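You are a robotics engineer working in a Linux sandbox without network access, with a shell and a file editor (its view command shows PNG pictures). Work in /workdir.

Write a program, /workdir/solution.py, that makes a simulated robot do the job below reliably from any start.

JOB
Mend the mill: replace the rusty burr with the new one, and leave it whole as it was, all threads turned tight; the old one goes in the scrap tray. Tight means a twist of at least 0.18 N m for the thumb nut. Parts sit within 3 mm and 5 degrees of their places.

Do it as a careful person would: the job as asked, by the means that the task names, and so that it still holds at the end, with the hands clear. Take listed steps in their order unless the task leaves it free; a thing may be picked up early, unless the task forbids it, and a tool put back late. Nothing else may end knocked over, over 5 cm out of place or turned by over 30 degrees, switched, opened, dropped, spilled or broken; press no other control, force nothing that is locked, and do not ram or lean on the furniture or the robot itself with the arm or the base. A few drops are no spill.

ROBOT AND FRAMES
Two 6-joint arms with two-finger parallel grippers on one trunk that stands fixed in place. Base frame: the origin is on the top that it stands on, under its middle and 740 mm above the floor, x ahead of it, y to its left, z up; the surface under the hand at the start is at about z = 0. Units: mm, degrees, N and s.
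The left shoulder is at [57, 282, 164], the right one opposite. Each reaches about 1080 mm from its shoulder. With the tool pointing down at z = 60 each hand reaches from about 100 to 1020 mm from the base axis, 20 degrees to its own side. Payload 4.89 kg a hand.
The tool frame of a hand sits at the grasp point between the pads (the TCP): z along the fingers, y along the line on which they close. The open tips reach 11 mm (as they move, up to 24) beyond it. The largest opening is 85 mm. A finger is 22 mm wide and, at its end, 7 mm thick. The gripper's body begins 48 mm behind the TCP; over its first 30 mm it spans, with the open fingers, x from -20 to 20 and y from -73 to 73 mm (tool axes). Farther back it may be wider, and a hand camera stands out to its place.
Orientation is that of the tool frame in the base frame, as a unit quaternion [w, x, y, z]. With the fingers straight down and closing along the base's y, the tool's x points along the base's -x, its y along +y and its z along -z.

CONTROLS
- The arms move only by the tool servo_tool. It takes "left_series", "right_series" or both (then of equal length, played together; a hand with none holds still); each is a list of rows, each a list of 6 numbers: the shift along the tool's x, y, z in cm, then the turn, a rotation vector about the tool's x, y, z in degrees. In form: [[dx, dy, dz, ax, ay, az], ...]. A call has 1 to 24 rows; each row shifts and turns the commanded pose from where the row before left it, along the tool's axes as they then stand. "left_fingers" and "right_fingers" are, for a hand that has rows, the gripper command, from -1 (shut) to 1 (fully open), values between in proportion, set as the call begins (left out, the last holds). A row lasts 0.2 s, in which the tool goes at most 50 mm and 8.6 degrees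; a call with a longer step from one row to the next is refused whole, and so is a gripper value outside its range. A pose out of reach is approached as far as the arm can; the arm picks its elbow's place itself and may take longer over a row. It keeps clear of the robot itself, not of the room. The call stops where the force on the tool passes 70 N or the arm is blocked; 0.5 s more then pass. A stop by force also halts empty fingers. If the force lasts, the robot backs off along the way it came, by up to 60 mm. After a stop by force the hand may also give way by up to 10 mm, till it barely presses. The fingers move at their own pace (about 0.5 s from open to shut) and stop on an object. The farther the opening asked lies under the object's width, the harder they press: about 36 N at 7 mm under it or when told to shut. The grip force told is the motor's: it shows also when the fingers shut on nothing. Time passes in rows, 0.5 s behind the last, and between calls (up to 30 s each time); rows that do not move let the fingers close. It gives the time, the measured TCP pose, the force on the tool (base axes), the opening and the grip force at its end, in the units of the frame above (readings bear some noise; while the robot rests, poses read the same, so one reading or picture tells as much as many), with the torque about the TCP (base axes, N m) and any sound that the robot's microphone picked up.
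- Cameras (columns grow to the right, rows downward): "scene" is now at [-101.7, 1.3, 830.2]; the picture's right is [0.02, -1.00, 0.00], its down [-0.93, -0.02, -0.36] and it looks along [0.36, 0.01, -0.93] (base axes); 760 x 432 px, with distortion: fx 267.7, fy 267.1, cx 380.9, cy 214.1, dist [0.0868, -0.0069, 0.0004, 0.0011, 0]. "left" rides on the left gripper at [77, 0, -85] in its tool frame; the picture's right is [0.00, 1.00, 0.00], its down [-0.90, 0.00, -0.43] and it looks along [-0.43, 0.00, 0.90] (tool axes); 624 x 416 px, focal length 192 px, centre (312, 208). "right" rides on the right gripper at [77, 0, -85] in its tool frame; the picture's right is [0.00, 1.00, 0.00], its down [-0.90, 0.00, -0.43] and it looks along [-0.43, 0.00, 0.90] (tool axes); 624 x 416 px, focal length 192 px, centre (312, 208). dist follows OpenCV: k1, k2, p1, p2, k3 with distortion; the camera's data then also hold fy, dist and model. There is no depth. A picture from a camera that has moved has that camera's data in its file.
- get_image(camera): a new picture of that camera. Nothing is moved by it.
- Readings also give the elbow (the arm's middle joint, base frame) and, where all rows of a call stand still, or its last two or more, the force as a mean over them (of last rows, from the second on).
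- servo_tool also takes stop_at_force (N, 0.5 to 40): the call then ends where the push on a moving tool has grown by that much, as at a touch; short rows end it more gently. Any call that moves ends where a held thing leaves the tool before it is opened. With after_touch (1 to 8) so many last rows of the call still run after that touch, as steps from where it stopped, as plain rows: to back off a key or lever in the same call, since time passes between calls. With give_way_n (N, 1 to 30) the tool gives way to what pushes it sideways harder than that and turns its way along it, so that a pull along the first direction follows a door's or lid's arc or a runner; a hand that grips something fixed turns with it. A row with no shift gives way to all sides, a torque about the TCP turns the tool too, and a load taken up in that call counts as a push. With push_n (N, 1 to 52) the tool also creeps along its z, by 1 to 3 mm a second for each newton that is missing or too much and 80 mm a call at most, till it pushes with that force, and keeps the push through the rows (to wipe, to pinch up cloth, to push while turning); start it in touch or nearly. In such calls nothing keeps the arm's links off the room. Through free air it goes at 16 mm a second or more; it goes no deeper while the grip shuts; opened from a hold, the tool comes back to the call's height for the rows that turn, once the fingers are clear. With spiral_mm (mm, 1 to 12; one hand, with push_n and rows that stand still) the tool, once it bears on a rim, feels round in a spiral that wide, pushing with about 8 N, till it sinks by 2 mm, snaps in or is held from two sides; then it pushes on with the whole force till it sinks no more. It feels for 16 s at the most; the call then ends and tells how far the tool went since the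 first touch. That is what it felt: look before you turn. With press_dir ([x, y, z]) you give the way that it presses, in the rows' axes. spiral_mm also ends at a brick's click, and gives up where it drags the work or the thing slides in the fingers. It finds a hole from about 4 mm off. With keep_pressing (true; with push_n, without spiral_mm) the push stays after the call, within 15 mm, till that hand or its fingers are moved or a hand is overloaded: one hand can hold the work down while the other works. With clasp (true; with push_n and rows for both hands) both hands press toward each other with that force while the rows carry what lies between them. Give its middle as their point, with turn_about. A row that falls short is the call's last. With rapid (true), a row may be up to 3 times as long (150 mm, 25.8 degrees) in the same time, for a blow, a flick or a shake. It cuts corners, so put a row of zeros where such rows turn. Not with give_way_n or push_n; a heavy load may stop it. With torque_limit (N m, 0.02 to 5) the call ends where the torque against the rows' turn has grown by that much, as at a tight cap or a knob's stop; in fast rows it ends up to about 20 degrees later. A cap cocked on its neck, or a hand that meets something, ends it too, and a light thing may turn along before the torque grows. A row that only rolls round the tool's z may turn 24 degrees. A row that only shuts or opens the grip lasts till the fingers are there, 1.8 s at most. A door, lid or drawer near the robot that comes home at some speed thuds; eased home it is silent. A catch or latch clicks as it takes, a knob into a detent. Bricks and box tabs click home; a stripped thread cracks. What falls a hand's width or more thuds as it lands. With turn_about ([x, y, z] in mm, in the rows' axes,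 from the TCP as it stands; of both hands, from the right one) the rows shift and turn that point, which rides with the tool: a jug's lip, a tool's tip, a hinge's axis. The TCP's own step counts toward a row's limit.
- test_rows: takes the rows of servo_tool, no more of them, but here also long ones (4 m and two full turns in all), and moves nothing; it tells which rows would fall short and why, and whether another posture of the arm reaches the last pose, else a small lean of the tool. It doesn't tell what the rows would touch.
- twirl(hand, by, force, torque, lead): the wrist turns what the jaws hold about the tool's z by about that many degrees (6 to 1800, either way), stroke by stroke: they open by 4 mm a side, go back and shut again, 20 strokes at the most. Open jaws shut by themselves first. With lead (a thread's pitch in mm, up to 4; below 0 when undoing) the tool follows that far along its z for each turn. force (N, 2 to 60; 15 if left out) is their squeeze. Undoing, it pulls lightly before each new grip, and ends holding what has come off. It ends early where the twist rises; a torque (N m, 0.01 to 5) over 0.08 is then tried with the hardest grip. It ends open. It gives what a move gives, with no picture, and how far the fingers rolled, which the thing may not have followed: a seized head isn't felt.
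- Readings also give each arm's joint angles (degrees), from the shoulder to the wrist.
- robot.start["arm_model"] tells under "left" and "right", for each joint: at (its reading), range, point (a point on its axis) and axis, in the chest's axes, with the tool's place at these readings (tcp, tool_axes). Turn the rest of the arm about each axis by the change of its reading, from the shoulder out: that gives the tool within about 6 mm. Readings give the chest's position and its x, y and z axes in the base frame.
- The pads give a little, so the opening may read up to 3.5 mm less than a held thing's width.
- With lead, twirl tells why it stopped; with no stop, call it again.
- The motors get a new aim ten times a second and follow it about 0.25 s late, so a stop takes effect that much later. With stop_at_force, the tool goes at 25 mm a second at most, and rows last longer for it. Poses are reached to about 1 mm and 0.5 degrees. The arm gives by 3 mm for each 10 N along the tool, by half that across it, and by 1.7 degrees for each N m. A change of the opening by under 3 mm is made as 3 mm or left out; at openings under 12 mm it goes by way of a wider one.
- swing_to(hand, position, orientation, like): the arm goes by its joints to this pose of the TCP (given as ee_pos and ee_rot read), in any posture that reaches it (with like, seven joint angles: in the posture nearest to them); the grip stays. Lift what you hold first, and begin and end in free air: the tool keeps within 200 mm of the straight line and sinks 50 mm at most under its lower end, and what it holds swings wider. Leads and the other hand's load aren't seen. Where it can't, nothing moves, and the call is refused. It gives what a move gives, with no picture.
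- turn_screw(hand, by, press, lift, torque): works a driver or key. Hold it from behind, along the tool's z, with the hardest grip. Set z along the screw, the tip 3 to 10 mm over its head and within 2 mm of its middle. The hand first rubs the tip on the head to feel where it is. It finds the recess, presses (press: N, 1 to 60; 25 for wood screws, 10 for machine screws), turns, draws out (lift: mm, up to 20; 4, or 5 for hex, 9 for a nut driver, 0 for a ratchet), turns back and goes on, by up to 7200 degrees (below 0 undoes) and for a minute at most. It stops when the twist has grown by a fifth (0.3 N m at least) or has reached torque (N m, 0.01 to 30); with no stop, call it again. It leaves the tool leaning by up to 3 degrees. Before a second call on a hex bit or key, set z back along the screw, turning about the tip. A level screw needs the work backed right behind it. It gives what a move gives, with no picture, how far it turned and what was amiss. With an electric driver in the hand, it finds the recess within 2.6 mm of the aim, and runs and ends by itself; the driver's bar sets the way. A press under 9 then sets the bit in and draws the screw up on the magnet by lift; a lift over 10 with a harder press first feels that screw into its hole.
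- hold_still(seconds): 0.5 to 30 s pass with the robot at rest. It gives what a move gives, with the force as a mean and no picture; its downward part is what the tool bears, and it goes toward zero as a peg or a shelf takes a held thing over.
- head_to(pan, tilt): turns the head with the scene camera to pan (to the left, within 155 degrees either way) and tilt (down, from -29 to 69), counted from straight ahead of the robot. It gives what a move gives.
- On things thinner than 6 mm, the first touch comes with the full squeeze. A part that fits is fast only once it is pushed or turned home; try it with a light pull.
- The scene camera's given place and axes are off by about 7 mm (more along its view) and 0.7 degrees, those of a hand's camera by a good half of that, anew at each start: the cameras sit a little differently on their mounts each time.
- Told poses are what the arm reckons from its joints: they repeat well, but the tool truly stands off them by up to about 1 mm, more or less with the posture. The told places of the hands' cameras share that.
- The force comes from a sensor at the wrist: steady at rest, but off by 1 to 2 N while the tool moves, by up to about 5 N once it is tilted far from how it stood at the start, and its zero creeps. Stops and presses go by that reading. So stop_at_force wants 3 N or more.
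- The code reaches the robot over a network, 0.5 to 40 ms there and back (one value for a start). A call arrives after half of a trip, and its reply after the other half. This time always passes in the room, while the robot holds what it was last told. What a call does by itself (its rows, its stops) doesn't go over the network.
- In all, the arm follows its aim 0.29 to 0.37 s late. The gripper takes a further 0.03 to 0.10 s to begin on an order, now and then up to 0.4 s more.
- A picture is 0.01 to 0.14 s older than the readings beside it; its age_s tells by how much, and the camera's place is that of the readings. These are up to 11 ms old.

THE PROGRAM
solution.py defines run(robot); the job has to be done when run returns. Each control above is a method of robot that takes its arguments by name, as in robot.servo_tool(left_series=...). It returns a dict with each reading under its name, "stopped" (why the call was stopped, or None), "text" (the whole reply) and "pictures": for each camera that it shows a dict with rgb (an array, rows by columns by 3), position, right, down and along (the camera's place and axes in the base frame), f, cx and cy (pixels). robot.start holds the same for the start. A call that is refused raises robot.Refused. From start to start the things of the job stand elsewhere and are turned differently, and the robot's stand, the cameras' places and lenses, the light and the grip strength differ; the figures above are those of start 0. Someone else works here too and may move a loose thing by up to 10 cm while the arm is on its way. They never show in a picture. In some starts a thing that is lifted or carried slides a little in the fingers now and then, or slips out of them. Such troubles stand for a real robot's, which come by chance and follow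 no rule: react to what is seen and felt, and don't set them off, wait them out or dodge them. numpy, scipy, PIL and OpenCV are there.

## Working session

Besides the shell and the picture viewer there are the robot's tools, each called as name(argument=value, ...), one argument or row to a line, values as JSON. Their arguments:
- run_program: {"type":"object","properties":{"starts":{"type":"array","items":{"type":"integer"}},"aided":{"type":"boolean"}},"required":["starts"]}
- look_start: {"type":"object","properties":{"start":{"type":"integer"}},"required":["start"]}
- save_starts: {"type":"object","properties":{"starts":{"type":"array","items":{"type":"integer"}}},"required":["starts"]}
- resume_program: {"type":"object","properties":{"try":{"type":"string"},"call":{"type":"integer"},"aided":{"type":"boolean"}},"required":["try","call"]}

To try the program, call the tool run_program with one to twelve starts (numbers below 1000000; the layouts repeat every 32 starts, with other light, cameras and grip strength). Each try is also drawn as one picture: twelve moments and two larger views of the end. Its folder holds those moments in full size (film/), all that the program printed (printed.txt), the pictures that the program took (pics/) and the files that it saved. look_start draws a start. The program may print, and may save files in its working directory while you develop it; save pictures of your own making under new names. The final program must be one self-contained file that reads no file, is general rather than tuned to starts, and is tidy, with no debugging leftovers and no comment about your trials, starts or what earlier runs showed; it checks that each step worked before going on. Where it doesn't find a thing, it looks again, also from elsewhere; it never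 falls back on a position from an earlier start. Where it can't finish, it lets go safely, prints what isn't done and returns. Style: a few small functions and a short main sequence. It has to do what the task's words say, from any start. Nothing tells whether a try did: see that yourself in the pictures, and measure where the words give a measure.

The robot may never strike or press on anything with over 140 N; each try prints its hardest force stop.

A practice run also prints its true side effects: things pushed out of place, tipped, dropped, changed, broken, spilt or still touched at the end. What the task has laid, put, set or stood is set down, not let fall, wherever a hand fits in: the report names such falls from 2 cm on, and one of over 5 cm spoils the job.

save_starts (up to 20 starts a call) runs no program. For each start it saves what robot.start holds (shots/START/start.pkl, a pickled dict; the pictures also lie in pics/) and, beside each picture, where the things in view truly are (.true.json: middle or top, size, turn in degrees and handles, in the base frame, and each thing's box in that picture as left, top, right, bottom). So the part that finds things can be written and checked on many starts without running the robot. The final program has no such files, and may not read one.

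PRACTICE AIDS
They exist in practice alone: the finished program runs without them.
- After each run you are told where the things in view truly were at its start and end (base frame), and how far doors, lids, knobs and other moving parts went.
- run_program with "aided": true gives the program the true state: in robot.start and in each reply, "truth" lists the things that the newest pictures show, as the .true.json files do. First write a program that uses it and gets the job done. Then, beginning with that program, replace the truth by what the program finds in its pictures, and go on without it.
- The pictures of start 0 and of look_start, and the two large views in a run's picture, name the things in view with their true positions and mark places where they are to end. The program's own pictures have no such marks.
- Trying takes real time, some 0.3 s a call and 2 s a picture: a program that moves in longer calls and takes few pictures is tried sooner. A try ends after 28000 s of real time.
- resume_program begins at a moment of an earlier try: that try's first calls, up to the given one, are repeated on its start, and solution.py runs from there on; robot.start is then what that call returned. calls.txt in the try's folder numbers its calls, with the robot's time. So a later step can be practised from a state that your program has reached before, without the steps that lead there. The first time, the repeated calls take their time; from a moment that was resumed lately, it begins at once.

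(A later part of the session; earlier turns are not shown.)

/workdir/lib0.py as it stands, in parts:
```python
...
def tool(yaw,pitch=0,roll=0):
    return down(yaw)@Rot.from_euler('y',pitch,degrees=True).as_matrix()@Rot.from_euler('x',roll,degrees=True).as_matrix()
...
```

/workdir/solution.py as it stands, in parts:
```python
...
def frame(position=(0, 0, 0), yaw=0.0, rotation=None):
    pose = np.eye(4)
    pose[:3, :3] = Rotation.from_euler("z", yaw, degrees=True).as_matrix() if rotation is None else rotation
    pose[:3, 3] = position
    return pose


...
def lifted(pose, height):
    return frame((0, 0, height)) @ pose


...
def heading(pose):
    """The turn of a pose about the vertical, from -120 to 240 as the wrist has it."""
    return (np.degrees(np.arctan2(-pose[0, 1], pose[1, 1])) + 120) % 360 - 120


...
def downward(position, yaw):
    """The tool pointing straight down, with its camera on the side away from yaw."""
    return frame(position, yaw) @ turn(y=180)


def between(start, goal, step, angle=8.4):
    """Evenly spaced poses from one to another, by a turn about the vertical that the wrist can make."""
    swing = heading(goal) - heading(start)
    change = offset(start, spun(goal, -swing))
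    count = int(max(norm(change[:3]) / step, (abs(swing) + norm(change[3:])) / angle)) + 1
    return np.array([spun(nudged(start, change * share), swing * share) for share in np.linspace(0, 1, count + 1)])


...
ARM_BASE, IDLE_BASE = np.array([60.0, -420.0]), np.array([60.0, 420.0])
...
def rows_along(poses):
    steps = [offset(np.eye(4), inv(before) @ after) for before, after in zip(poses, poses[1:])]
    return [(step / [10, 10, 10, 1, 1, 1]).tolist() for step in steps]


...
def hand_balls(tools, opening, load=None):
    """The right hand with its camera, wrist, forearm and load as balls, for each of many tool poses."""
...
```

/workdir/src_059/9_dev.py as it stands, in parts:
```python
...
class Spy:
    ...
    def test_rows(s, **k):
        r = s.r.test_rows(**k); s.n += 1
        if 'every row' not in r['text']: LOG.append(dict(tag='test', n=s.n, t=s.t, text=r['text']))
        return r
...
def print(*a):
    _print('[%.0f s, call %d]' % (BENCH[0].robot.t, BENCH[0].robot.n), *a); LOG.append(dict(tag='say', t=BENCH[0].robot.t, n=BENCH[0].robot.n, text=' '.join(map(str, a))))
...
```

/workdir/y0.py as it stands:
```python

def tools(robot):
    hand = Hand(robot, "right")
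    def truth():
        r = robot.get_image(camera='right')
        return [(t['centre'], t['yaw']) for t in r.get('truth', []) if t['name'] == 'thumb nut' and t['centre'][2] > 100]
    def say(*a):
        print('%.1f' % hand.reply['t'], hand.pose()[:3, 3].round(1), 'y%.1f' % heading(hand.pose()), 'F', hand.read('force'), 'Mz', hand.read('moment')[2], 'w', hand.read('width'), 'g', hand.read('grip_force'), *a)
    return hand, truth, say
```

resume_program(
  try="059_start217",
  call=311,
  aided=true,
)

```text
start 217: the program ran to its end; ended at 646 s after 9 calls; force stops 0; side effects: mill nut1 is still touched; picture: runs/060_start217/film.png
truly, at the start (base frame, mm): mill body middle [214.0, 100.0, 58.0], turned -107.0 degrees; new burr middle [286.0, -83.0, 31.0], turned -107.0 degrees; cone shaft middle [214.0, 100.0, 113.0], turned -107.0 degrees; red hopper middle [214.0, 100.0, 121.0], turned -107.0 degrees; mill crank middle [203.0, 63.0, 164.0], turned -107.0 degrees; thumb nut middle [234.0, 163.0, 114.0], turned -107.0 degrees; thumb nut middle [195.0, 37.0, 114.0], turned -107.0 degrees; rusty burr middle [214.0, 100.0, 89.0], turned -107.0 degrees; scrap tray top [231.0, 362.0, 4.0], turned -54.0 degrees; leaflet middle [486.0, 85.0, 133.0], turned -87.0 degrees; scrap tray middle [231.0, 362.0, 14.0], turned -54.0 degrees
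truly, at the end (base frame, mm): mill body middle [214.0, 100.0, 58.0], turned -107.0 degrees; new burr middle [214.0, 100.0, 89.0], turned -107.0 degrees; cone shaft middle [214.0, 100.0, 113.0], turned -107.0 degrees; red hopper middle [214.0, 99.0, 121.0], turned -108.0 degrees; mill crank middle [316.0, 226.0, 18.0], turned -60.0 degrees; thumb nut middle [331.0, -196.0, 10.0], turned 116.0 degrees; thumb nut middle [237.0, -175.0, 20.0], turned -118.0 degrees; rusty burr middle [239.0, 370.0, 15.0], turned -144.0 degrees; scrap tray top [231.0, 363.0, 4.0], turned -54.0 degrees; maple block middle [286.0, -83.0, 10.0], turned -107.0 degrees; hinge pin middle [282.0, -337.0, 21.0], turned -90.0 degrees; pin rest middle [285.0, -365.0, 11.0], turned -90.0 degrees; hinge pin middle [282.0, -393.0, 21.0], turned -90.0 degrees; tall upright middle [300.0, -485.0, 55.0], turned -90.0 degrees; press lever middle [425.0, -441.0, 19.0], turned -90.0 degrees; leaflet middle [486.0, 85.0, 133.0], turned -87.0 degrees
645.8 [ 220.2 -172.5   31.2] y170.8 F [-1.2 -1.3  1.4] Mz 0.22 w 25.5 g 31.7 lean 52.50896318311193 [ 0.78 -0.13 -0.61] [  67.3   28.5    0.   159.3  204.8  140.5 -111.6]
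up 100 2 right hand would fall short: row 1, 2 (row 1: the arm would meet the robot's body; short by 34.0 mm and 0.0 degrees; another posture of the arm reaches the last pose)
up 160 3 right hand would fall short: row 1, 2, 3 (row 1: the arm would meet the robot's body; short by 43.0 mm and 0.0 degrees; another posture of the arm reaches the last pose)
up 220 5 right hand would fall short: row 1, 2, 3, 4, 5 (row 1: the arm would meet the robot's body; short by 38.0 mm and 0.0 degrees; another posture of the arm reaches the last pose)
up 300 6 right hand would fall short: row 1, 2, 3, 4, 5, 6 (row 1: the arm would meet the robot's body; short by 45.0 mm and 0.0 degrees; another posture of the arm reaches the last pose)
upright 120 4 right hand would fall short: row 1, 2, 3, 4 (row 1: the arm would meet the robot's body; short by 44.0 mm and 0.0 degrees; another posture of the arm reaches the last pose)
upright 160 5 right hand would fall short: row 1, 2, 3, 4, 5 (row 1: the arm would meet the robot's body; short by 43.0 mm and 0.0 degrees; another posture of the arm reaches the last pose)
upright 220 7 right hand would fall short: row 1, 2, 3, 4, 5, 6, 7 (row 1: the arm would meet the robot's body; short by 38.0 mm and 0.0 degrees; another posture of the arm reaches the last pose)
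upright 300 8 right hand would fall short: row 1, 2, 3, 4, 5, 6, 7, 8 (row 1: the arm would meet the robot's body; short by 45.0 mm and 0.0 degrees; another posture of the arm reaches the last pose)
cross 10 right hand would fall short: row 1, 2, 3, 4, 5, 6, 7, 8, 9 (row 1: the arm would meet the robot's body; short by 38.0 mm and 0.0 degrees; another posture of the arm reaches the last pose)
```

```bash
cd /workdir && cat > y1.py <<'EOF'
def span_of(tool):
    end = hand_balls(tool[None], 40)[0, -6, :3]
    return norm(end - np.r_[ARM_BASE, 163])
def run(robot):
    hand, truth, say = tools(robot)
    a = hand.aim
    print(repr(a.round(4).tolist()), 'span', span_of(a))
    def test(name, stops, step=6):
        rows = sum((rows_along(between(a, b, 45, step)) for a, b in zip(stops, stops[1:])), [])
        print(name, len(rows), 'span %.0f' % span_of(stops[-1]), robot.test_rows(right_series=rows)['text'][11:110].replace('\n', ' '))
    for d in ((30, 0, 0), (-30, 0, 0), (0, 30, 0), (0, -30, 0), (0, 0, -10), (0, 30, 30), (30, 0, 30)):
        test(str(d), [a, frame(d) @ a])
    test('back', [a, a @ frame((0, 0, -45))])
    test('upright', [a, downward(a[:3, 3], heading(a))])
    for y in (10, 20, 30, 45, 60, 80):
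        b = frame((0, y, 0)) @ a
        test('y%d then up' % y, [a, b, lifted(b, 180)], 10)
EOF
cat src/[1-8]_*.py y0.py y1.py > solution.py
```

```text
(no output)
```

resume_program(
  try="059_start217",
  call=311,
  aided=true,
)

```text
start 217: the program ran to its end; ended at 646 s after 15 calls; force stops 0; side effects: mill nut1 is still touched; picture: runs/061_start217/film.png
truly, at the start (base frame, mm): mill body middle [214.0, 100.0, 58.0], turned -107.0 degrees; new burr middle [286.0, -83.0, 31.0], turned -107.0 degrees; cone shaft middle [214.0, 100.0, 113.0], turned -107.0 degrees; red hopper middle [214.0, 100.0, 121.0], turned -107.0 degrees; mill crank middle [203.0, 63.0, 164.0], turned -107.0 degrees; thumb nut middle [234.0, 163.0, 114.0], turned -107.0 degrees; thumb nut middle [195.0, 37.0, 114.0], turned -107.0 degrees; rusty burr middle [214.0, 100.0, 89.0], turned -107.0 degrees; scrap tray top [231.0, 362.0, 4.0], turned -54.0 degrees; leaflet middle [486.0, 85.0, 133.0], turned -87.0 degrees; scrap tray middle [231.0, 362.0, 14.0], turned -54.0 degrees
truly, at the end (base frame, mm): mill body middle [214.0, 100.0, 58.0], turned -107.0 degrees; new burr middle [214.0, 100.0, 89.0], turned -107.0 degrees; cone shaft middle [214.0, 100.0, 113.0], turned -107.0 degrees; red hopper middle [214.0, 99.0, 121.0], turned -108.0 degrees; mill crank middle [316.0, 226.0, 18.0], turned -60.0 degrees; thumb nut middle [331.0, -196.0, 10.0], turned 116.0 degrees; thumb nut middle [237.0, -175.0, 20.0], turned -118.0 degrees; rusty burr middle [239.0, 370.0, 15.0], turned -144.0 degrees; scrap tray top [231.0, 363.0, 4.0], turned -54.0 degrees; maple block middle [286.0, -83.0, 10.0], turned -107.0 degrees; hinge pin middle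 [282.0, -337.0, 21.0], turned -90.0 degrees; pin rest middle [285.0, -365.0, 11.0], turned -90.0 degrees; hinge pin middle [282.0, -393.0, 21.0], turned -90.0 degrees; red knob middle [197.0, -410.0, 18.0], turned 90.0 degrees; tall upright middle [225.0, -485.0, 55.0], turned -90.0 degrees; tall upright middle [300.0, -485.0, 55.0], turned -90.0 degrees
[[0.6007, -0.1596, 0.7834, 220.2], [-0.0979, -0.9872, -0.1261, -172.5], [0.7934, -0.0009, -0.6086, 31.2], [0.0, 0.0, 0.0, 1.0]] span 150.43731671048496
(30, 0, 0) 1 span 154 s in reach
(-30, 0, 0) 1 span 152 would fall short: row 1 (row 1: the arm would meet the robot's body; short by 30.0 mm and 0.0 degre
(0, 30, 0) 1 span 182 s in reach
(0, -30, 0) 1 span 119 would fall short: row 1 (row 1: the arm would meet the robot's body; short by 30.0 mm and 0.0 degre
(0, 0, -10) 1 span 152 s in reach
(0, 30, 30) 1 span 183 s in reach
(30, 0, 30) 1 span 152 would fall short: row 1 (row 1: the arm would meet the robot's body; short by 41.0 mm and 0.0 degre
back 2 span 162 s in reach
upright 9 span 197 would fall short: row 1, 2, 3, 4, 5, 6, 7, 8, 9 (row 1: the arm would meet the robot's body; short 
y10 then up 6 span 233 s in reach
y20 then up 6 span 241 s in reach
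y30 then up 6 span 250 s in reach
y45 then up 7 span 263 s in reach
y60 then up 7 span 276 s in reach
y80 then up 7 span 295 s in reach
```

```bash
cd /workdir && ls && cat build.sh && wc -l src/* && cat src/1_geometry.py src/3_hand.py
```

```text
a1.py
bb.py
build.sh
bundle.pkl
bundle.py
cal.pkl
ck.py
cv.py
data.py
dg.py
dims.py
dump.py
e1.py
e2.py
eng.py
final_036.py
final_041.py
final_059.py
fl.py
fl_a.txt
fl_b.txt
gb.py
hp.py
hp.txt
hp2.py
hp3.py
inhand.py
lb.py
lb0.txt
lb1.txt
lib0.py
mc.py
mont.py
mv.py
nf.py
nf2.py
ns.py
o1.txt
o2.txt
pics
pk.py
runs
sh1.py
sh2.py
sh3.py
shaft_cases.pkl
shots
show.py
sim.py
sim0.txt
sim1.txt
sim_base.txt
sl.py
sl2.py
solution.py
src
src_023
src_025
src_028
src_029
src_031
src_035
src_036
src_040
src_059
st.py
start0
sub.py
sy.py
t1.py
t2.py
t3.py
t4.py
t5.py
t6.py
t7.py
t8.py
t9.py
tail.py
tr.py
tv.py
tv2.py
u1.py
u2.py
u3.py
u4.py
u5.py
u5a.txt
u7.py
v1.py
vt.py
x1.py
x2.py
x3.py
x4.py
x5.py
x6.py
y0.py
y1.py
y2.py
y3.py
#!/bin/bash
cd /workdir
if [ "$1" = final ]; then cat src/[1-8]_*.py > solution.py; else cat src/[1-8]_*.py src/9_dev.py $1 > solution.py; fi
python3 -c "import ast;ast.parse(open('solution.py').read())" && wc -l solution.py
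  221 src/1_geometry.py
  189 src/2_vision.py
  139 src/3_hand.py
  154 src/4_things.py
  189 src/5_bench.py
  237 src/6_handling.py
  371 src/7_job.py
   45 src/9_dev.py
 1545 total
"""Mend the mill: take it apart, swap the rusty burr for the new one, and put it together again.

The right hand does the work and finds everything with its camera, by matching models of the parts.
Poses are 4 x 4 matrices in the base frame; lengths are in mm and angles in degrees.
"""
from collections import namedtuple
from itertools import chain, compress, product

import cv2
import numpy as np
from numpy.linalg import inv, norm
from scipy import ndimage
from scipy.spatial.transform import Rotation


# ---------------------------------------------------------------- geometry

def frame(position=(0, 0, 0), yaw=0.0, rotation=None):
    pose = np.eye(4)
    pose[:3, :3] = Rotation.from_euler("z", yaw, degrees=True).as_matrix() if rotation is None else rotation
    pose[:3, 3] = position
    return pose


def turn(x=0.0, y=0.0, z=0.0):
    return frame(rotation=Rotation.from_rotvec([x, y, z], degrees=True).as_matrix())


def lifted(pose, height):
    return frame((0, 0, height)) @ pose


def apply(pose, points):
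    return points @ pose[:3, :3].T + pose[:3, 3]


def unit(vectors):
    return vectors / np.maximum(norm(vectors, axis=-1, keepdims=True), 1e-9)


def heading(pose):
    """The turn of a pose about the vertical, from -120 to 240 as the wrist has it."""
    return (np.degrees(np.arctan2(-pose[0, 1], pose[1, 1])) + 120) % 360 - 120


def tilt(pose):
    return np.degrees(np.arccos(np.clip(pose[2, 2], -1, 1)))


def offset(start, end):
    """The shift and the rotation vector that lead from one pose to another."""
    rotation = Rotation.from_matrix(end[:3, :3] @ start[:3, :3].T)
    return np.r_[end[:3, 3] - start[:3, 3], rotation.as_rotvec(degrees=True)]


def close_to(poses, pose):
    """Which poses lie within about 30 mm or 25 degrees of another."""
    return norm((poses - pose)[:, :3] * [1, 1, 1, 0.02], axis=(1, 2)) < 0.6


def nudged(pose, step):
    return frame(pose[:3, 3] + step[:3], rotation=(turn(*step[3:]) @ pose)[:3, :3])


def at_height(pose, height):
    return lifted(pose, height - pose[2, 3])


def spun(pose, angle):
    return nudged(pose, (0, 0, 0, 0, 0, angle))


def downward(position, yaw):
    """The tool pointing straight down, with its camera on the side away from yaw."""
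    return frame(position, yaw) @ turn(y=180)


def between(start, goal, step, angle=8.4):
    """Evenly spaced poses from one to another, by a turn about the vertical that the wrist can make."""
    swing = heading(goal) - heading(start)
    change = offset(start, spun(goal, -swing))
    count = int(max(norm(change[:3]) / step, (abs(swing) + norm(change[3:])) / angle)) + 1
    return np.array([spun(nudged(start, change * share), swing * share) for share in np.linspace(0, 1, count + 1)])


# ---------------------------------------------------------------- shapes

def circle(radius, corners=32):
    angle = np.arange(corners) * 2 * np.pi / corners
    return radius * np.c_[np.cos(angle), np.sin(angle)]


def box(half_x, half_y):
    return np.array([[1.0, 1], [-1, 1], [-1, -1], [1, -1]]) * [half_x, half_y]


def rounded(half_x, half_y, radius):
    arcs = circle(radius, 12)[np.add.outer([0, 3, 6, 9], range(4)).ravel() % 12]
    return np.repeat(box(half_x - radius, half_y - radius), 4, axis=0) + arcs


def solid(outline, heights, colour="iron", scales=1.0, at=(0, 0)):
    """A convex body, given as rings of one outline at rising heights."""
    scales = np.broadcast_to(scales, len(heights))
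    return np.array([np.c_[outline * s + at, np.full(len(outline), z)] for z, s in zip(heights, scales)]), colour


def hole(outline, height, facing=1, at=(0, 0)):
    """The rim of a hole in a level face."""
    return np.c_[outline + at, np.full(len(outline), height)], [0, 0, 40 * facing]


# Bounds on log(red / green), log(green / blue) and log brightness, each counted from the table's.
COLOURS = {
    "table": ((-0.1, -0.1, -1.2), (0.11, 0.17, 0.6)),
    "iron": ((0, -0.05, -4), (0.5, 0.5, -0.85)),
    "steel": ((0.11, 0.02, -1.3), (0.38, 0.45, 1)),
    "brass": ((0.1, 0.68, -3), (0.75, 4, 1)),
    "wood": ((0.22, 0.3, -1.1), (0.45, 0.63, 1)),
    "rust": ((0.52, 0.28, -2), (0.92, 0.8, 1)),
    "red": ((0.55, -0.1, -3), (4, 0.8, 1)),
    "blue": ((-0.7, -1, -3), (0.06, -0.18, 1)),
}


class Shape:
    """Convex solids and hole rims, sampled along their edges."""

    def __init__(self, solids, holes=(), spacing=2.5):
        edges, self.hulls = [], []
        for rings, colour in solids:
            ahead = np.roll(rings, -1, axis=1)
            sides = unit(np.cross(ahead[:-1] - rings[:-1], rings[1:] - rings[:-1]))
            up = np.tile([0.0, 0, 1], (1, rings.shape[1], 1))
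            faces = np.concatenate([-up, sides, up]) * np.r_[40, np.diff(rings[:, 0, 2]), 40][:, None, None]
            level = np.concatenate([rings, ahead, faces[:-1], faces[1:]], 2)
            rising = np.concatenate([rings[:-1], rings[1:], 20 * sides, 20 * np.roll(sides, 1, axis=1)], 2)
            rows = np.concatenate([level, rising]).reshape(-1, 12)
            edges.append(np.c_[rows, np.tile([*rings.mean((0, 1)), list(COLOURS).index(colour)], (len(rows), 1))])
            normals = np.vstack([sides.reshape(-1, 3), [[0, 0, -1], [0, 0, 1]]])
            self.hulls.append((normals, (rings.reshape(-1, 3) @ normals.T).max(0)))
        for ring, facing in holes:
            edges.append(np.c_[ring, np.roll(ring, -1, axis=0), np.tile([*facing, 0, 0, 0, 0, 0, 0, -1], (len(ring), 1))])
        edges = np.vstack(edges)
        counts = np.maximum(1, np.round(norm(edges[:, 3:6] - edges[:, :3], axis=1) / spacing)).astype(int)
        share = np.concatenate([(np.arange(n) + 0.5) / n for n in counts])[:, None]
        start, end, self.left, self.right, core, colour = np.hsplit(np.repeat(edges, counts, axis=0), [3, 6, 9, 12, 15])
        self.points, self.tangents = start + share * (end - start), unit(end - start)
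        self.inner, self.colour = 0.75 * self.points + 0.25 * core, colour[:, 0].astype(int)
        self.sharp = (unit(self.left) * unit(self.right)).sum(1) < 0.5
        self.middle = (self.points.min(0) + self.points.max(0)) / 2
        self.radius = norm(self.points - self.middle, axis=1).max()
        self.sparse = self.points[np.unique(self.points // 10, axis=0, return_index=True)[1]]

    def distance(self, points):
        """How far points lie outside the shape, at least."""
        distance = norm(points - self.middle, axis=-1) - self.radius
        near = distance < 80
        distance[near] = np.min([(points[near] @ normals.T - offsets).max(-1) for normals, offsets in self.hulls], axis=0)
        return distance

    def lowest(self, pose):
        return (self.points @ pose[2, :3]).min() + pose[2, 3]

    def hides(self, eye, points, margin):
        """Which points cannot be seen from the eye."""
        near = norm(np.cross(unit(points - eye), self.middle - eye), axis=1) < self.radius + 2
        hidden, rays = np.zeros(len(points), bool), points[near] - eye
        for normals, offsets in self.hulls:
            rate = rays @ normals.T + 1e-9
            meet = (offsets + margin - normals @ eye) / rate
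            hidden[near] |= np.where(rate < 0, meet, 0).max(1, initial=0) < np.where(rate > 0, meet, 1).min(1, initial=1)
        return hidden

    def seen_edges(self, eye):
        """The samples on the silhouette, and on creases between faces that both show wide enough."""
        sight = (eye - self.points) / ((eye - self.points) ** 2).sum(1, keepdims=True)
        left, right = (self.left * sight).sum(1), (self.right * sight).sum(1)
        index = np.flatnonzero(((left > 0) != (right > 0)) | (self.sharp & (np.minimum(left, right) > 0.02)))
        return index[~self.hides(eye, self.points[index], -0.2)]


def burr_shape(colour):
    return Shape([solid(rounded(23, 23, 7.1), (0, 22), colour)], [hole(circle(17.4, 40), 22), hole(circle(14), 0, -1)])


def finger_reach(opening):
    """How far the finger tips lie beyond the TCP."""
    return np.sqrt(57.15 ** 2 - (opening / 2 - 4.93) ** 2) - 32.5


def gripper_shape(opening):
    tip, solids = finger_reach(opening), [solid(box(20, 73), (-120, -48))]
    for side in (1, -1):
        solids.append(solid(box(11.2, 4), (tip - 40, tip), at=(0, side * (opening / 2 + 4))))
        solids.append(solid(box(15, 24), (-60, tip - 38), at=(0, side * (opening / 2 + 23))))
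    return Shape(solids, spacing=6)


HALF_FLANGE = np.array([[14.9, -28.3], [72, -12.3], [78, -7.3], [78, 7.3], [72, 12.3], [14.9, 28.3]])
BODY = Shape([solid(rounded(95, 60, 11), (0, 9.4)), solid(box(82, 47.7), (9.4, 61.5)),
              solid(rounded(85.5, 50.6, 4), (61.5, 77.7)), solid(rounded(83.4, 49, 6.9), (77.7, 84))]
             + [solid(circle(9, 12), (84, 100), at=(x, 0)) for x in (66, -66)]
             + [solid(circle(3, 8), (100, 115), "steel", at=(x, 0)) for x in (66, -66)], spacing=4)
SHAFT = Shape([solid(circle(6.1, 16), (100, 150.7), "steel"), solid(circle(5.6, 6), (150.7, 160.3), "steel")], spacing=1.2)
HOPPER = Shape([solid(np.vstack([HALF_FLANGE, -HALF_FLANGE]), (0, 3), "red"),
                solid(circle(1, 48), (3, 23.3, 42), "red", (21.8, 30.15, 30.15))],
               [hole(circle(26.4, 48), 42)] + [hole(circle(3.5, 12), z, facing, (x, 0))
                                               for x in (66, -66) for z, facing in ((3, 1), (0, -1))])
NUT = Shape([solid(circle(8.5, 24), (0, 6.3), "brass"), solid(circle(12.1), (6.3, 20), "brass")],
            [hole(circle(3.1, 12), 20), hole(circle(3.1, 12), 0, -1)], spacing=2)
CRANK = Shape([solid(circle(12), (0, 16.3)), solid(box(42.5, 6.9), (0, 3.7), at=(42.5, 0)),
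               solid(circle(1), (3.7, 16.3, 29.2, 36), "wood", (6.9, 12.1, 12.3, 6.4), (75.2, 0))])
BLOCK = Shape([solid(rounded(49.4, 37.2, 7.2), (0, 20), "wood")], spacing=4)
TRAY = Shape([solid(rounded(59.6, 49.6, 9.3), (0, 4), "blue")]
             + [solid(box(52, 1.5), (4, 28), "blue", at=(0, y)) for y in (48.1, -48.1)]
             + [solid(box(1.5, 42), (4, 28), "blue", at=(x, 0)) for x in (58.1, -58.1)], spacing=4)
ARM_BASE, IDLE_BASE = np.array([60.0, -420.0]), np.array([60.0, 420.0])
# The head's post, the idle arm's base and shoulder, and the shelf on the wall.
FIXTURES = Shape([solid(circle(42, 12), (0, 500)), solid(circle(75, 12), (0, 235), at=IDLE_BASE),
                  solid(box(70, 100), (95, 235), at=(20, 320)), solid(box(200, 900), (550, 950), at=(625, 0))], spacing=50)


# ---------------------------------------------------------------- the hand

STILL = [[0.0] * 6]
GIVE = np.array([0.012, 0.012, 0.025])  # cm for each N
UPPER_ARM, FOREARM = 425, 392


class Failure(Exception):
    """The job cannot go on."""


class Mishap(Exception):
    """A step went wrong, and is worth another attempt."""


def rows_along(poses):
    steps = [offset(np.eye(4), inv(before) @ after) for before, after in zip(poses, poses[1:])]
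    return [(step / [10, 10, 10, 1, 1, 1]).tolist() for step in steps]


def crossing(start, goal, level, farthest=np.inf):
    """The stops on a level way from over one pose to over another. The tool crosses upright, and may keep near the robot."""
    upright = [downward((min(pose[0, 3], farthest), pose[1, 3], level), heading(pose)) for pose in (start, goal)]
    return [at_height(start, level), *upright, at_height(goal, level)]


def roll(angle):
    """Rows that turn the downward tool about the vertical."""
    count = int(abs(angle) / 23.9) + 1
    return [[0, 0, 0, 0, 0, -angle / count]] * count


def rise(height):
    return [[0, 0, -height / 10, 0, 0, 0]]


class Hand:
    """One arm. It keeps track of the commanded pose (aim), from which rows are counted."""

    def __init__(self, robot, side):
        self.robot, self.side, self.reply = robot, side, robot.start
        self.aim, self.load, self.free_force = self.pose(), None, self.read("force")

    def read(self, name):
        return np.array(self.reply[f"{self.side}_{name}"], float)

    def pose(self):
        return frame(self.read("ee_pos"), rotation=Rotation.from_quat(np.roll(self.read("ee_rot"), -1)).as_matrix())

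    def play(self, rows, opening=None, **options):
        """Plays rows, and tells whether they were stopped."""
        options[f"{self.side}_series"] = np.array(rows, float).tolist()
        if opening is not None:
            options[f"{self.side}_fingers"] = opening / 42.5 - 1
        start, self.reply = self.aim[:3, 3], self.robot.servo_tool(**options)
        for row in rows:
            self.aim = self.aim @ frame(10 * np.array(row[:3])) @ turn(*row[3:])
        stopped, way = self.reply["stopped"], unit(self.aim[:3, 3] - start)
        if stopped and "row's line" in stopped:
            self.aim = frame(start + way * (way @ (self.read("ee_pos") - start)), rotation=self.aim[:3, :3])
        elif stopped or "push_n" in options or "out of reach" in self.reply["text"] or not self.is_at(self.aim):
            self.aim = self.pose()
        if self.load and self.read("width") < 14:
            part, self.load = self.load, None
            part.pose = self.pose() @ part.held
            raise Mishap(f"the {part.name} slipped out of the fingers")
        return bool(stopped)

    def is_at(self, pose):
        return np.abs(offset(self.pose(), pose)).max() < 3.5

    def move(self, goal, opening=None, step=40, **options):
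        rows = rows_along(between(self.aim, goal, step)) + STILL
        return any(self.play(rows[first:first + 24], opening, **options) for first in range(0, len(rows), 24))

    def arrive(self, goal, opening=None, step=40):
        """Moves through free air, makes good what that misses by, and tells whether the hand is there."""
        for _ in range(2):
            if np.abs(offset(self.aim, goal)).max() > 0.1 and self.move(goal, opening, step):
                break
        self.free_force = self.read("force")
        return self.is_at(goal)

    def bear(self, push):
        """Shifts the tool a little, until it pushes on what it holds with a force given in its own axes."""
        self.play(STILL * 3)
        for _ in range(4):
            missing = push + (self.read("mean force") - self.free_force) @ self.aim[:3, :3]
            if np.abs(missing).max() < 0.6:
                break
            self.play([[*(missing * GIVE), 0, 0, 0]] + STILL * 3)

    def grip(self, opening):
        self.play(STILL * 2, opening)
        return self.read("width")

    def reaches(self, goal):
        """Whether the arm can go to a pose from above, the last of the way along the fingers, and leave it straight up."""
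        back, level = goal @ frame((0, 0, -55)), max(self.aim[2, 3], 220)
        stops = [self.aim, *crossing(self.aim, back, level), back, goal, lifted(goal, 20), at_height(goal, level)]
        rows = sum((rows_along(between(*leg, 45)) for leg in zip(stops, stops[1:], (300, 300, 200, 300, 70, 30, 30, 100))), [])
        return "every row" in self.robot.test_rows(**{f"{self.side}_series": rows})["text"]


def placed_balls(poses, balls):
    """Balls (centre and radius) that ride with a pose, for each of many poses."""
    centres = balls[:, :3] @ poses[:, :3, :3].transpose(0, 2, 1) + poses[:, None, :3, 3]
    return np.dstack([centres, np.broadcast_to(balls[:, 3], centres.shape[:2])])


def finger_balls(opening):
    tip, half = finger_reach(opening), opening / 2
    balls = [(x, half + 3.5, tip - depth, 3.5) for x in (-9, 0, 9) for depth in (3.5, 12, 21)]
    linkage = np.linspace((0, half + 21, tip - 49, 14), (0, 57 + half / 8, -64 - half / 2, 16), 4)
    balls = np.vstack([balls, (0, half + 10, tip - 34, 11), (0, half + 4, tip - 58, 20), (0, 32, -80, 20), linkage])
    return np.vstack([balls, balls * [1, -1, 1, 1]])


def hand_balls(tools, opening, load=None):
    """The right hand with its camera, wrist, forearm and load as balls, for each of many tool poses."""
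    body = [(0, 0, -z, radius) for z, radius in ((72, 22), (112, 42), (135, 45), (165, 46), (200, 48))]
    body += [(45, 0, -115, 22), (77, 0, -95, 28)]
    if load:
        body += [(*point, -0.6) for point in apply(load.held, load.shape.sparse)]
    wrist = tools[:, :3, 3] - 242 * tools[:, :3, 2]
    outward = wrist[:, :2] - ARM_BASE
    plane = np.arctan2(outward[:, 1], outward[:, 0]) - np.arcsin(134 / np.maximum(norm(outward, axis=1), 135))
    across = np.c_[-np.sin(plane), np.cos(plane), 0 * plane]
    housing = wrist + 100 * unit(np.cross(across, tools[:, :3, 2]))
    end = housing - 127 * across
    inward = np.r_[ARM_BASE, 163] - end
    span = norm(inward, axis=1, keepdims=True)
    bend = np.arccos(np.clip((span ** 2 + FOREARM ** 2 - UPPER_ARM ** 2) / (2 * span * FOREARM), -1, 1))
    forearm = unit(inward) * np.cos(bend) + unit(np.cross(across, inward)) * np.sin(bend)
    joints = np.stack([wrist, housing, housing - 64 * across] + [end + length * forearm for length in range(0, 301, 60)], 1)
    joints = np.dstack([joints, np.broadcast_to([52] * 4 + [46] * 5, joints.shape[:2])])
    return np.hstack([placed_balls(tools, np.vstack([finger_balls(opening), body])), joints])
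```

```bash
cd /workdir && cat src/4_things.py src/5_bench.py
```

```text
# ---------------------------------------------------------------- things and space

class Thing:
    """Something on the table. Its colour gathers round its waist, and it looks the same after a turn by period."""

    def __init__(self, name, shape, colour, waist, size, period):
        self.name, self.shape, self.colour, self.period = name, shape, colour, period
        self.waist, self.size = np.array(waist, float), size
        self.pose, self.mounted = None, False


class Part(Thing):
    """A loose part of the mill.

    seat: its pose on the mill; entry: how far above that it begins to engage; force: the push that seats it.
    grip: the tool's pose in its frame, the opening to approach with, and its width in the fingers.
    yaws: the turns of the hand against it with which it can be fitted; flips: those with which it can be tipped over.
    """

    def __init__(self, looks, seat, entry, force, grip, yaws, flips):
        super().__init__(*looks)
        self.seat, self.entry, self.force, self.yaws, self.flips = seat, entry, force, yaws, flips
        self.grip, self.opening, self.width = grip
        self.held, self.parked = None, False


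def new_burr(name, colour):
    """A burr is gripped at a slant, so that the gripper's body passes the shaft and the fingers reach deep."""
    looks, grip = (name, burr_shape(colour), colour, (0, 0, 11), 40, 90), downward((10.9, 0, 32.4), 180) @ turn(y=-20)
    return Part(looks, frame((0, 0, 78)), 12, 6, (grip, 64, 46.1), range(0, 360, 90), range(0, 360, 90))


def new_nut(x):
    looks, grip = ("thumb nut", NUT, "brass", (0, 0, 13), 22, 0), downward((0, 0, 29), 180)
    return Part(looks, frame((x, 0, 104)), 9, 5, (grip, 42, 25.6), range(0, 360, 30), range(0, 360, 15))


def new_hopper():
    looks, grip = ("hopper", HOPPER, "red", (0, 0, 32), 50, 180), downward((0, 0, 38.3), 180)
    return Part(looks, frame((0, 0, 100)), 22, 6, (grip, 78, 60.1), (0, 180, 25, -25, 155, 205), (90, 270))


def new_crank():
    looks, grip = ("crank", CRANK, "wood", (75.2, 0, 23), 24, 360), downward((0, 0, 25.6), 180)
    return Part(looks, frame((0, 0, 147.4)), 19, 12, (grip, 42, 23.2), (0, 25, -25, 50, -50), (90, 270))


CELL, TALLEST = 8, 275
GRID = np.mgrid[0:560:CELL, -440:520:CELL, CELL / 2:290:CELL].transpose(1, 2, 3, 0)


class Space:
    """How far it is to the things that have no model.

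    All counts as filled until a picture shows it empty, but tall things, like standing cards, lean away from the robot.
    """

    def __init__(self):
        self.empty, self.field = np.zeros(GRID.shape[:3], bool), None

    def carve(self, views, known):
        for shape, pose in known:
            self.empty[~self.empty] = shape.distance(apply(inv(pose), GRID[~self.empty])) < CELL
        for view in views:
            points = GRID[~self.empty]
            explained = (view.colour("table", points) > 0.5) | ~view.clear(view.ground(points), known)
            self.empty[~self.empty] = explained & view.clear(points, known) & (points[:, 2] < view.camera()[2, 3])
        filled = np.logical_and.accumulate(~self.empty, axis=2)
        footprint = ndimage.binary_opening(filled[..., 0], np.ones((2, 2)))
        depth = CELL * ndimage.maximum_filter1d(footprint.cumsum(0), 9, axis=1)
        filled &= GRID[..., 2] < (footprint * (15 + 2.9 * depth))[..., None]
        outside, inside = ndimage.distance_transform_edt(~filled), ndimage.distance_transform_edt(filled)
        self.field = CELL * np.where(filled, 0.5 - inside, outside - 0.5)

    def distance(self, points):
        cells = np.moveaxis((points - GRID[0, 0, 0]) / CELL, -1, 0)
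        return np.maximum(ndimage.map_coordinates(self.field, cells, order=1, mode="nearest"), points[..., 2] - TALLEST)


def colour_peaks(thing, views, others, weight, space=None):
    """The places of the grid at which the pictures agree best on the thing's colour, the likeliest first.

    Given the space, a colour counts for less where something else lies behind that may have it.
    """
    points, total, count = GRID[weight > 0], 0, 0.5
    for view in views:
        seen, ground = view.clear(points, others), view.ground(points)
        trust = np.where(view.clear(ground, others) & (space.distance(ground) > 0), 1, 0.35) if space else 1
        total, count = total + seen * trust * view.colour(thing.colour, points), count + seen
    share = np.zeros(weight.shape)
    share[weight > 0] = (total / count) ** 2
    share = weight * ndimage.gaussian_filter(share, thing.size / CELL / 3, mode="constant")
    peaks = (share == ndimage.maximum_filter(share, 2 * thing.size // CELL + 1)) & (share > 0.02 * share.max())
    return list(GRID[peaks][np.argsort(-share[peaks])])


def fit_standing(thing, place, views, others):
    """The best pose of a thing that stands upright with its foot near a place."""
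    poses = [frame(place, yaw) for yaw in range(0, thing.period, 6)]
    return best_fit(thing.shape, sweep(thing.shape, poses, views, others, 36, 3)[:4], views, others)


def fit_near(thing, expected, views, others, reach):
    """The best pose of a thing that may have been shifted and turned a little on its support."""
    step = 1 + reach // 16
    turned = [spun(expected, angle) for angle in (range(-9 * step, 10 * step, 3) if thing.period else [0])]
    return best_fit(thing.shape, [expected] + sweep(thing.shape, turned, views, others, reach, step)[:2], views, others)


def on_table(part, pose):
    return lifted(pose, -part.shape.lowest(pose))


def overflow(part, pose, views):
    """How much of a part's colour shows just outside its outline."""
    beyond, shares = 1.5 * part.shape.points - 0.5 * part.shape.inner, []
    for view in views:
        eye = apply(inv(pose), view.camera()[:3, 3])
        shares.append(view.colour(part.colour, apply(pose, beyond[~part.shape.hides(eye, 2 * beyond - eye, 1)])))
    return np.concatenate(shares).mean()


def unburied(part, pose, others):
    """From 1 down to 0, as more of a part would lie inside the table or other things."""
    points = apply(pose, part.shape.points[::3])
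    inside = [shape.distance(apply(inv(place), points)) < -7 for shape, place in others]
    return (1 - np.any(inside + [points[:, 2] < -3.5], axis=0).mean()) ** 3


def fit_lying(part, place, views, others, pitch):
    """The best pose of a part that lies any way up near a place, with its x axis sloping by about the pitch."""
    shape, starts = part.shape, []
    for side, slope in product(range(0, 360 if part.period == 360 else 181, 30), {pitch, -pitch}):
        yaws = range(0, 360 if side % 180 or pitch else max(part.period, 1), 10 if part.period else 15)
        poses = [frame(place, yaw) @ turn(y=slope) @ turn(x=side) @ frame(-part.waist) for yaw in yaws]
        rough = sweep(shape, poses, views, others, 1.1 * part.size, part.size / 12 + 2, range(-28, 37, 4))[:6 if pitch else None]
        if not pitch:
            rough += sweep(shape, [on_table(part, pose) for pose in poses], views, others, 1.1 * part.size, 2)[:6]
        starts += sweep(shape, rough, views, others, 6, 1.5, (-6, -4, -2, 0, 2, 4))[:2 if pitch else 3]

    def merit(pose):
        return match(shape, pose, views, others) * (1 - overflow(part, pose, views)) * unburied(part, pose, others)

    starts += [fit(shape, start, views, others, FREE, np.geomspace(shape.radius / 2, 3, 11)) for start in starts]
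    steps = np.vstack([np.zeros(6), np.eye(6), -np.eye(6)]) * [2, 2, 3, 6, 6, 4]
    for scale in (2, 1, 1, 0):
        pose = max((fit(shape, start, views, others, FREE) for start in starts), key=merit)
        starts = [nudged(pose @ frame(part.waist), scale * step) @ frame(-part.waist) for step in steps]
    level = [frame(apply(pose, shape.middle), heading(pose)) @ turn(y=flip) @ frame(-shape.middle) for flip in (0, 180)]
    starts = level if abs(tilt(pose) - 90) > 82 else [pose]
    score, pose = best_fit(shape, [on_table(part, start) if shape.lowest(start) < 3 else start for start in starts], views, others)
    return score * unburied(part, pose, others), pose


# ---------------------------------------------------------------- seeing and moving about

SURE = 0.3
STATIONS = [downward((240, 60, 340), 0), downward((330, -170, 300), 0), downward((220, 200, 300), 180),
            downward((240, -100, 340), 120), downward((200, 160, 340), 60)]


class Bench:
    """The right hand, and all that is known of the things on the table."""

    def __init__(self, robot):
        self.robot, self.hand = robot, Hand(robot, "right")
        self.lens, self.space, self.missed = None, Space(), []
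        self.tray_place = None  # where the tray stood before any part fell
        self.hopper_place = None  # where the hopper will be set down
        self.mill = Thing("mill", BODY, "iron", (0, 0, 60), 90, 180)
        self.shaft = Thing("shaft", SHAFT, "steel", (0, 0, 156), 10, 60)
        self.tray = Thing("scrap tray", TRAY, "blue", (0, 0, 12), 80, 180)
        self.block = Thing("block", BLOCK, "wood", (0, 0, 20), 60, 180)
        self.crank, self.hopper, self.nuts = new_crank(), new_hopper(), [new_nut(66), new_nut(-66)]
        self.rusty, self.new = new_burr("rusty burr", "rust"), new_burr("new burr", "steel")
        self.things = [self.mill, self.shaft, self.tray, self.block, self.crank, self.hopper, *self.nuts, self.rusty, self.new]

    def others(self, *skipped):
        known = [thing for thing in self.things if thing.pose is not None and thing not in skipped]
        return [(FIXTURES, np.eye(4))] + [(thing.shape, thing.pose) for thing in known]

    def look(self):
        picture = self.robot.get_image(camera="right")["pictures"]["right"]
        self.lens, self.hand.aim = self.lens or Lens(picture), self.hand.pose()
        if self.hand.load:
            self.hand.load.pose = self.hand.pose() @ self.hand.load.held
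        return View(picture, self.lens, self.hand.pose(), float(self.hand.read("width")))

    def crowding(self, balls, margin, skipped, wariness):
        """For each set of balls, a cost for coming nearer than the margin to things, and a steeper one for meeting them.

        The wariness weighs the closest pass by space that was not seen empty, where a light card would give way unfelt.
        """
        centres, radii = balls[..., :3], balls[..., 3]
        gaps = np.min([shape.distance(apply(inv(pose), centres)) for shape, pose in self.others(skipped)], axis=0)
        sure, unsure = radii - gaps, radii - self.space.distance(centres)
        terms = (1, sure + margin), (10, sure - 0.5), (0.3, unsure + margin), (radii / 20, unsure - 6), (20, radii - centres[..., 2])
        cost = sum(weight * np.maximum(depth, 0) for weight, depth in terms).sum(-1)
        return cost + wariness * np.maximum(unsure.max(-1) + 22, 0) ** 2

    def clear_level(self, stops, lowest, opening=None):
        """The best height for the hand and its load to pass through these stops, and what it costs."""
        tools, options = np.vstack([between(*leg, 12) for leg in zip(stops, stops[1:])]), []
        opening = max(self.hand.read("width"), opening or 0)
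        for level in lowest + np.arange(0, max(300 - lowest, 1), 10):
            balls = hand_balls(np.array([at_height(tool, level) for tool in tools]), opening, self.hand.load)
            low = np.maximum(14 + balls[..., 3] - balls[..., 2], 0).sum()
            cost = self.crowding(balls, 14, self.hand.load, 0.2).sum() + low
            options.append((cost + 0.2 * level, level))
            if cost < 1:
                break
        return min(options)

    def travel(self, goal, opening=None):
        """Goes up, across and down to a pose, and tells whether the hand got there."""
        hand = self.hand
        for lowest in (0, 240):
            start, lowest = hand.aim, max(lowest, hand.aim[2, 3], goal[2, 3])
            ways = {farthest: self.clear_level(crossing(start, goal, 0, farthest), lowest, opening) for farthest in (np.inf, 250)}
            farthest = min(ways, key=lambda farthest: ways[farthest][0] + 15 * (farthest < np.inf))
            stops = crossing(start, goal, ways[farthest][1], farthest)
            if all(hand.is_at(stop) or hand.arrive(stop, opening if i > 1 else None) for i, stop in enumerate(stops)):
                return hand.arrive(goal, opening, 25)
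        return False

    def look_around(self, place, height):
        """Takes pictures of a place from three sides, and follows the things near it that were pushed aside."""
        centre, views = np.clip(place[:2], (125, -330), (410, 420)), []
        for base, room in ((ARM_BASE, 300), (IDLE_BASE, 180)):
            centre = base + unit(centre - base) * max(norm(centre - base), room)
        for yaw in (-50, 65, 180) if heading(self.hand.aim) < 65 else (180, 65, -50):
            stations = [downward((x, centre[1], 0), yaw) for x in np.arange(centre[0], min(centre[0] - 1, 240), -25)]
            levels = np.array([self.clear_level([station, station], height) for station in stations])
            best = np.argmin(levels[:, 0] + 6 * np.arange(len(stations)))
            self.travel(at_height(stations[best], levels[best, 1]))
            views.append(self.look())
        for thing in self.things:
            standing = thing.pose is not None and not thing.mounted and thing is not self.hand.load
            near = standing and norm(thing.pose[:2, 3] - centre) < 100 + thing.shape.radius
            if near and not self.track(thing, views, 36) and thing is self.tray:
                self.search(thing, views)
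        return views

    def note(self, thing, pose):
        """Takes a new pose of a thing. What is mounted on the mill goes with it."""
        if thing is self.mill:
            for rider in self.things:
                if rider.mounted:
                    rider.pose = pose @ inv(thing.pose) @ rider.pose
        thing.pose = pose

    def track(self, thing, views, reach=10):
        """Measures a thing near where it is expected, and tells whether it is there."""
        score, pose = fit_near(thing, thing.pose, views, self.others(thing), reach)
        if score > SURE:
            self.note(thing, pose)
        return score > SURE

    def find_stack(self, stack, views):
        """Finds things that stand squarely on each other at known heights, by the colour of the first."""
        (first, height), others = stack[0], self.others()
        layer = GRID[..., 2] // CELL == (height + first.waist[2]) // CELL
        for extra in [None, *STATIONS[2:]]:
            if extra is not None:
                self.hand.move(at_height(self.hand.aim, 340))
                self.hand.move(extra)
                views = [*views[:2], self.look()]
            best = 0, []
            for place in colour_peaks(first, views, others, layer)[:4]:
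                pose = fit_standing(first, (*place[:2], height), views, others)[1]
                placed = [(thing.shape, at_height(pose, z)) for thing, z in stack]
                fits = [best_fit(shape, [start], views, others + placed[:i] + placed[i + 1:])
                        for i, (shape, start) in enumerate(placed)]
                best = max(best, (np.mean([score for score, _ in fits]), fits), key=lambda item: item[0])
            if best[0] > 0.24:
                for (thing, _), (_, pose) in zip(stack, best[1]):
                    thing.pose = pose
                return
        raise Failure(f"the {stack[-1][0].name} was not found")

    def search(self, thing, views):
        """Searches pictures for the mill or the tray, all round the place where it stood, and tells whether it was found."""
        others = self.others(thing, *(rider for rider in self.things if rider.mounted))
        places = thing.pose[:3, 3] + np.mgrid[-72:73:72, -72:73:72, 0:1].reshape(3, -1).T
        rough = max((fit_standing(thing, place, views, others) for place in places), key=lambda item: item[0])[1]
        score, pose = fit_near(thing, rough, views, others, 15)
        if score > 0.26:
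            self.note(thing, nearest_alike(pose, thing.pose, thing.period))
        return score > 0.26

    def find_moved(self, thing):
        if not any(self.search(thing, self.look_around(thing.pose[:3, 3], height)) for height in (220, 300)):
            raise Failure(f"the {thing.name} was not found")

    def likelihood(self, part, place):
        """For each cell of the grid, how likely a part that was lost at a place has come to rest there."""
        gap = np.min([GRID[..., 2]] + [shape.distance(apply(inv(pose), GRID)) for shape, pose in self.others(part)[1:]], axis=0)
        possible = (gap > 2) & (gap < 50) & (self.space.distance(GRID) > -16)
        return possible * (0.1 + 1 / (1 + (norm(GRID[..., :2] - place[:2], axis=-1) / 70) ** 2))

    def sightings(self, part, last):
        """Goes to the likely places of a lost part one by one, and gives the best fit at each."""
        tried = []
        for station in [last, *STATIONS[:3]]:
            views = self.look_around(station[:3, 3], 220)
            others, weight = self.others(), self.likelihood(part, apply(last, part.waist))
            places = colour_peaks(part, views, others, weight, self.space)[:3]
            if best_fit(part.shape, [last], views, others, FREE)[0] > SURE:
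                places.insert(0, apply(last, part.waist))
            for place in places:
                if all(norm(place - other) > 12 for other in tried):
                    tried.append(place)
                    close, others = self.look_around(place, place[2] + 80), self.others()
                    near = colour_peaks(part, close, others, weight * (norm(GRID - place, axis=-1) < 30), self.space)
                    for pitch in (0, 25, 50, 75) if part.period > 90 else (0,):
                        score, pose = fit_lying(part, [*near, place][0], close, others, pitch)
                        yield score, pose
                        if score < 0.14 and pitch == 0:
                            break

    def find_loose(self, part):
        """Looks for a part that fell or was moved, first round the place where it was last known."""
        last, best, found = part.pose, SURE, None
        part.pose, part.mounted, part.parked = None, False, False
        self.tray_place = self.tray.pose if self.tray_place is None else self.tray_place
        self.travel(at_height(self.hand.aim, max(self.hand.aim[2, 3], 200)))
        self.hand.grip(85)
        for score, pose in self.sightings(part, last):
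            if score > best and (score > 0.5 or self.space.distance(apply(pose, part.waist[None])) > -14):
                best, found = score, pose
            if best > 0.38:
                break
        if found is None:
            raise Failure(f"the {part.name} was not found")
        part.pose = nearest_alike(found, last, part.period)


def nearest_alike(pose, wanted, period):
    """Of the poses in which a thing looks the same, the one that is turned least from the wanted."""
    alike = [pose @ turn(z=angle) for angle in range(0, 360, period or 5)]
    return max(alike, key=lambda other: (other[:3, :3] * wanted[:3, :3]).sum())
```

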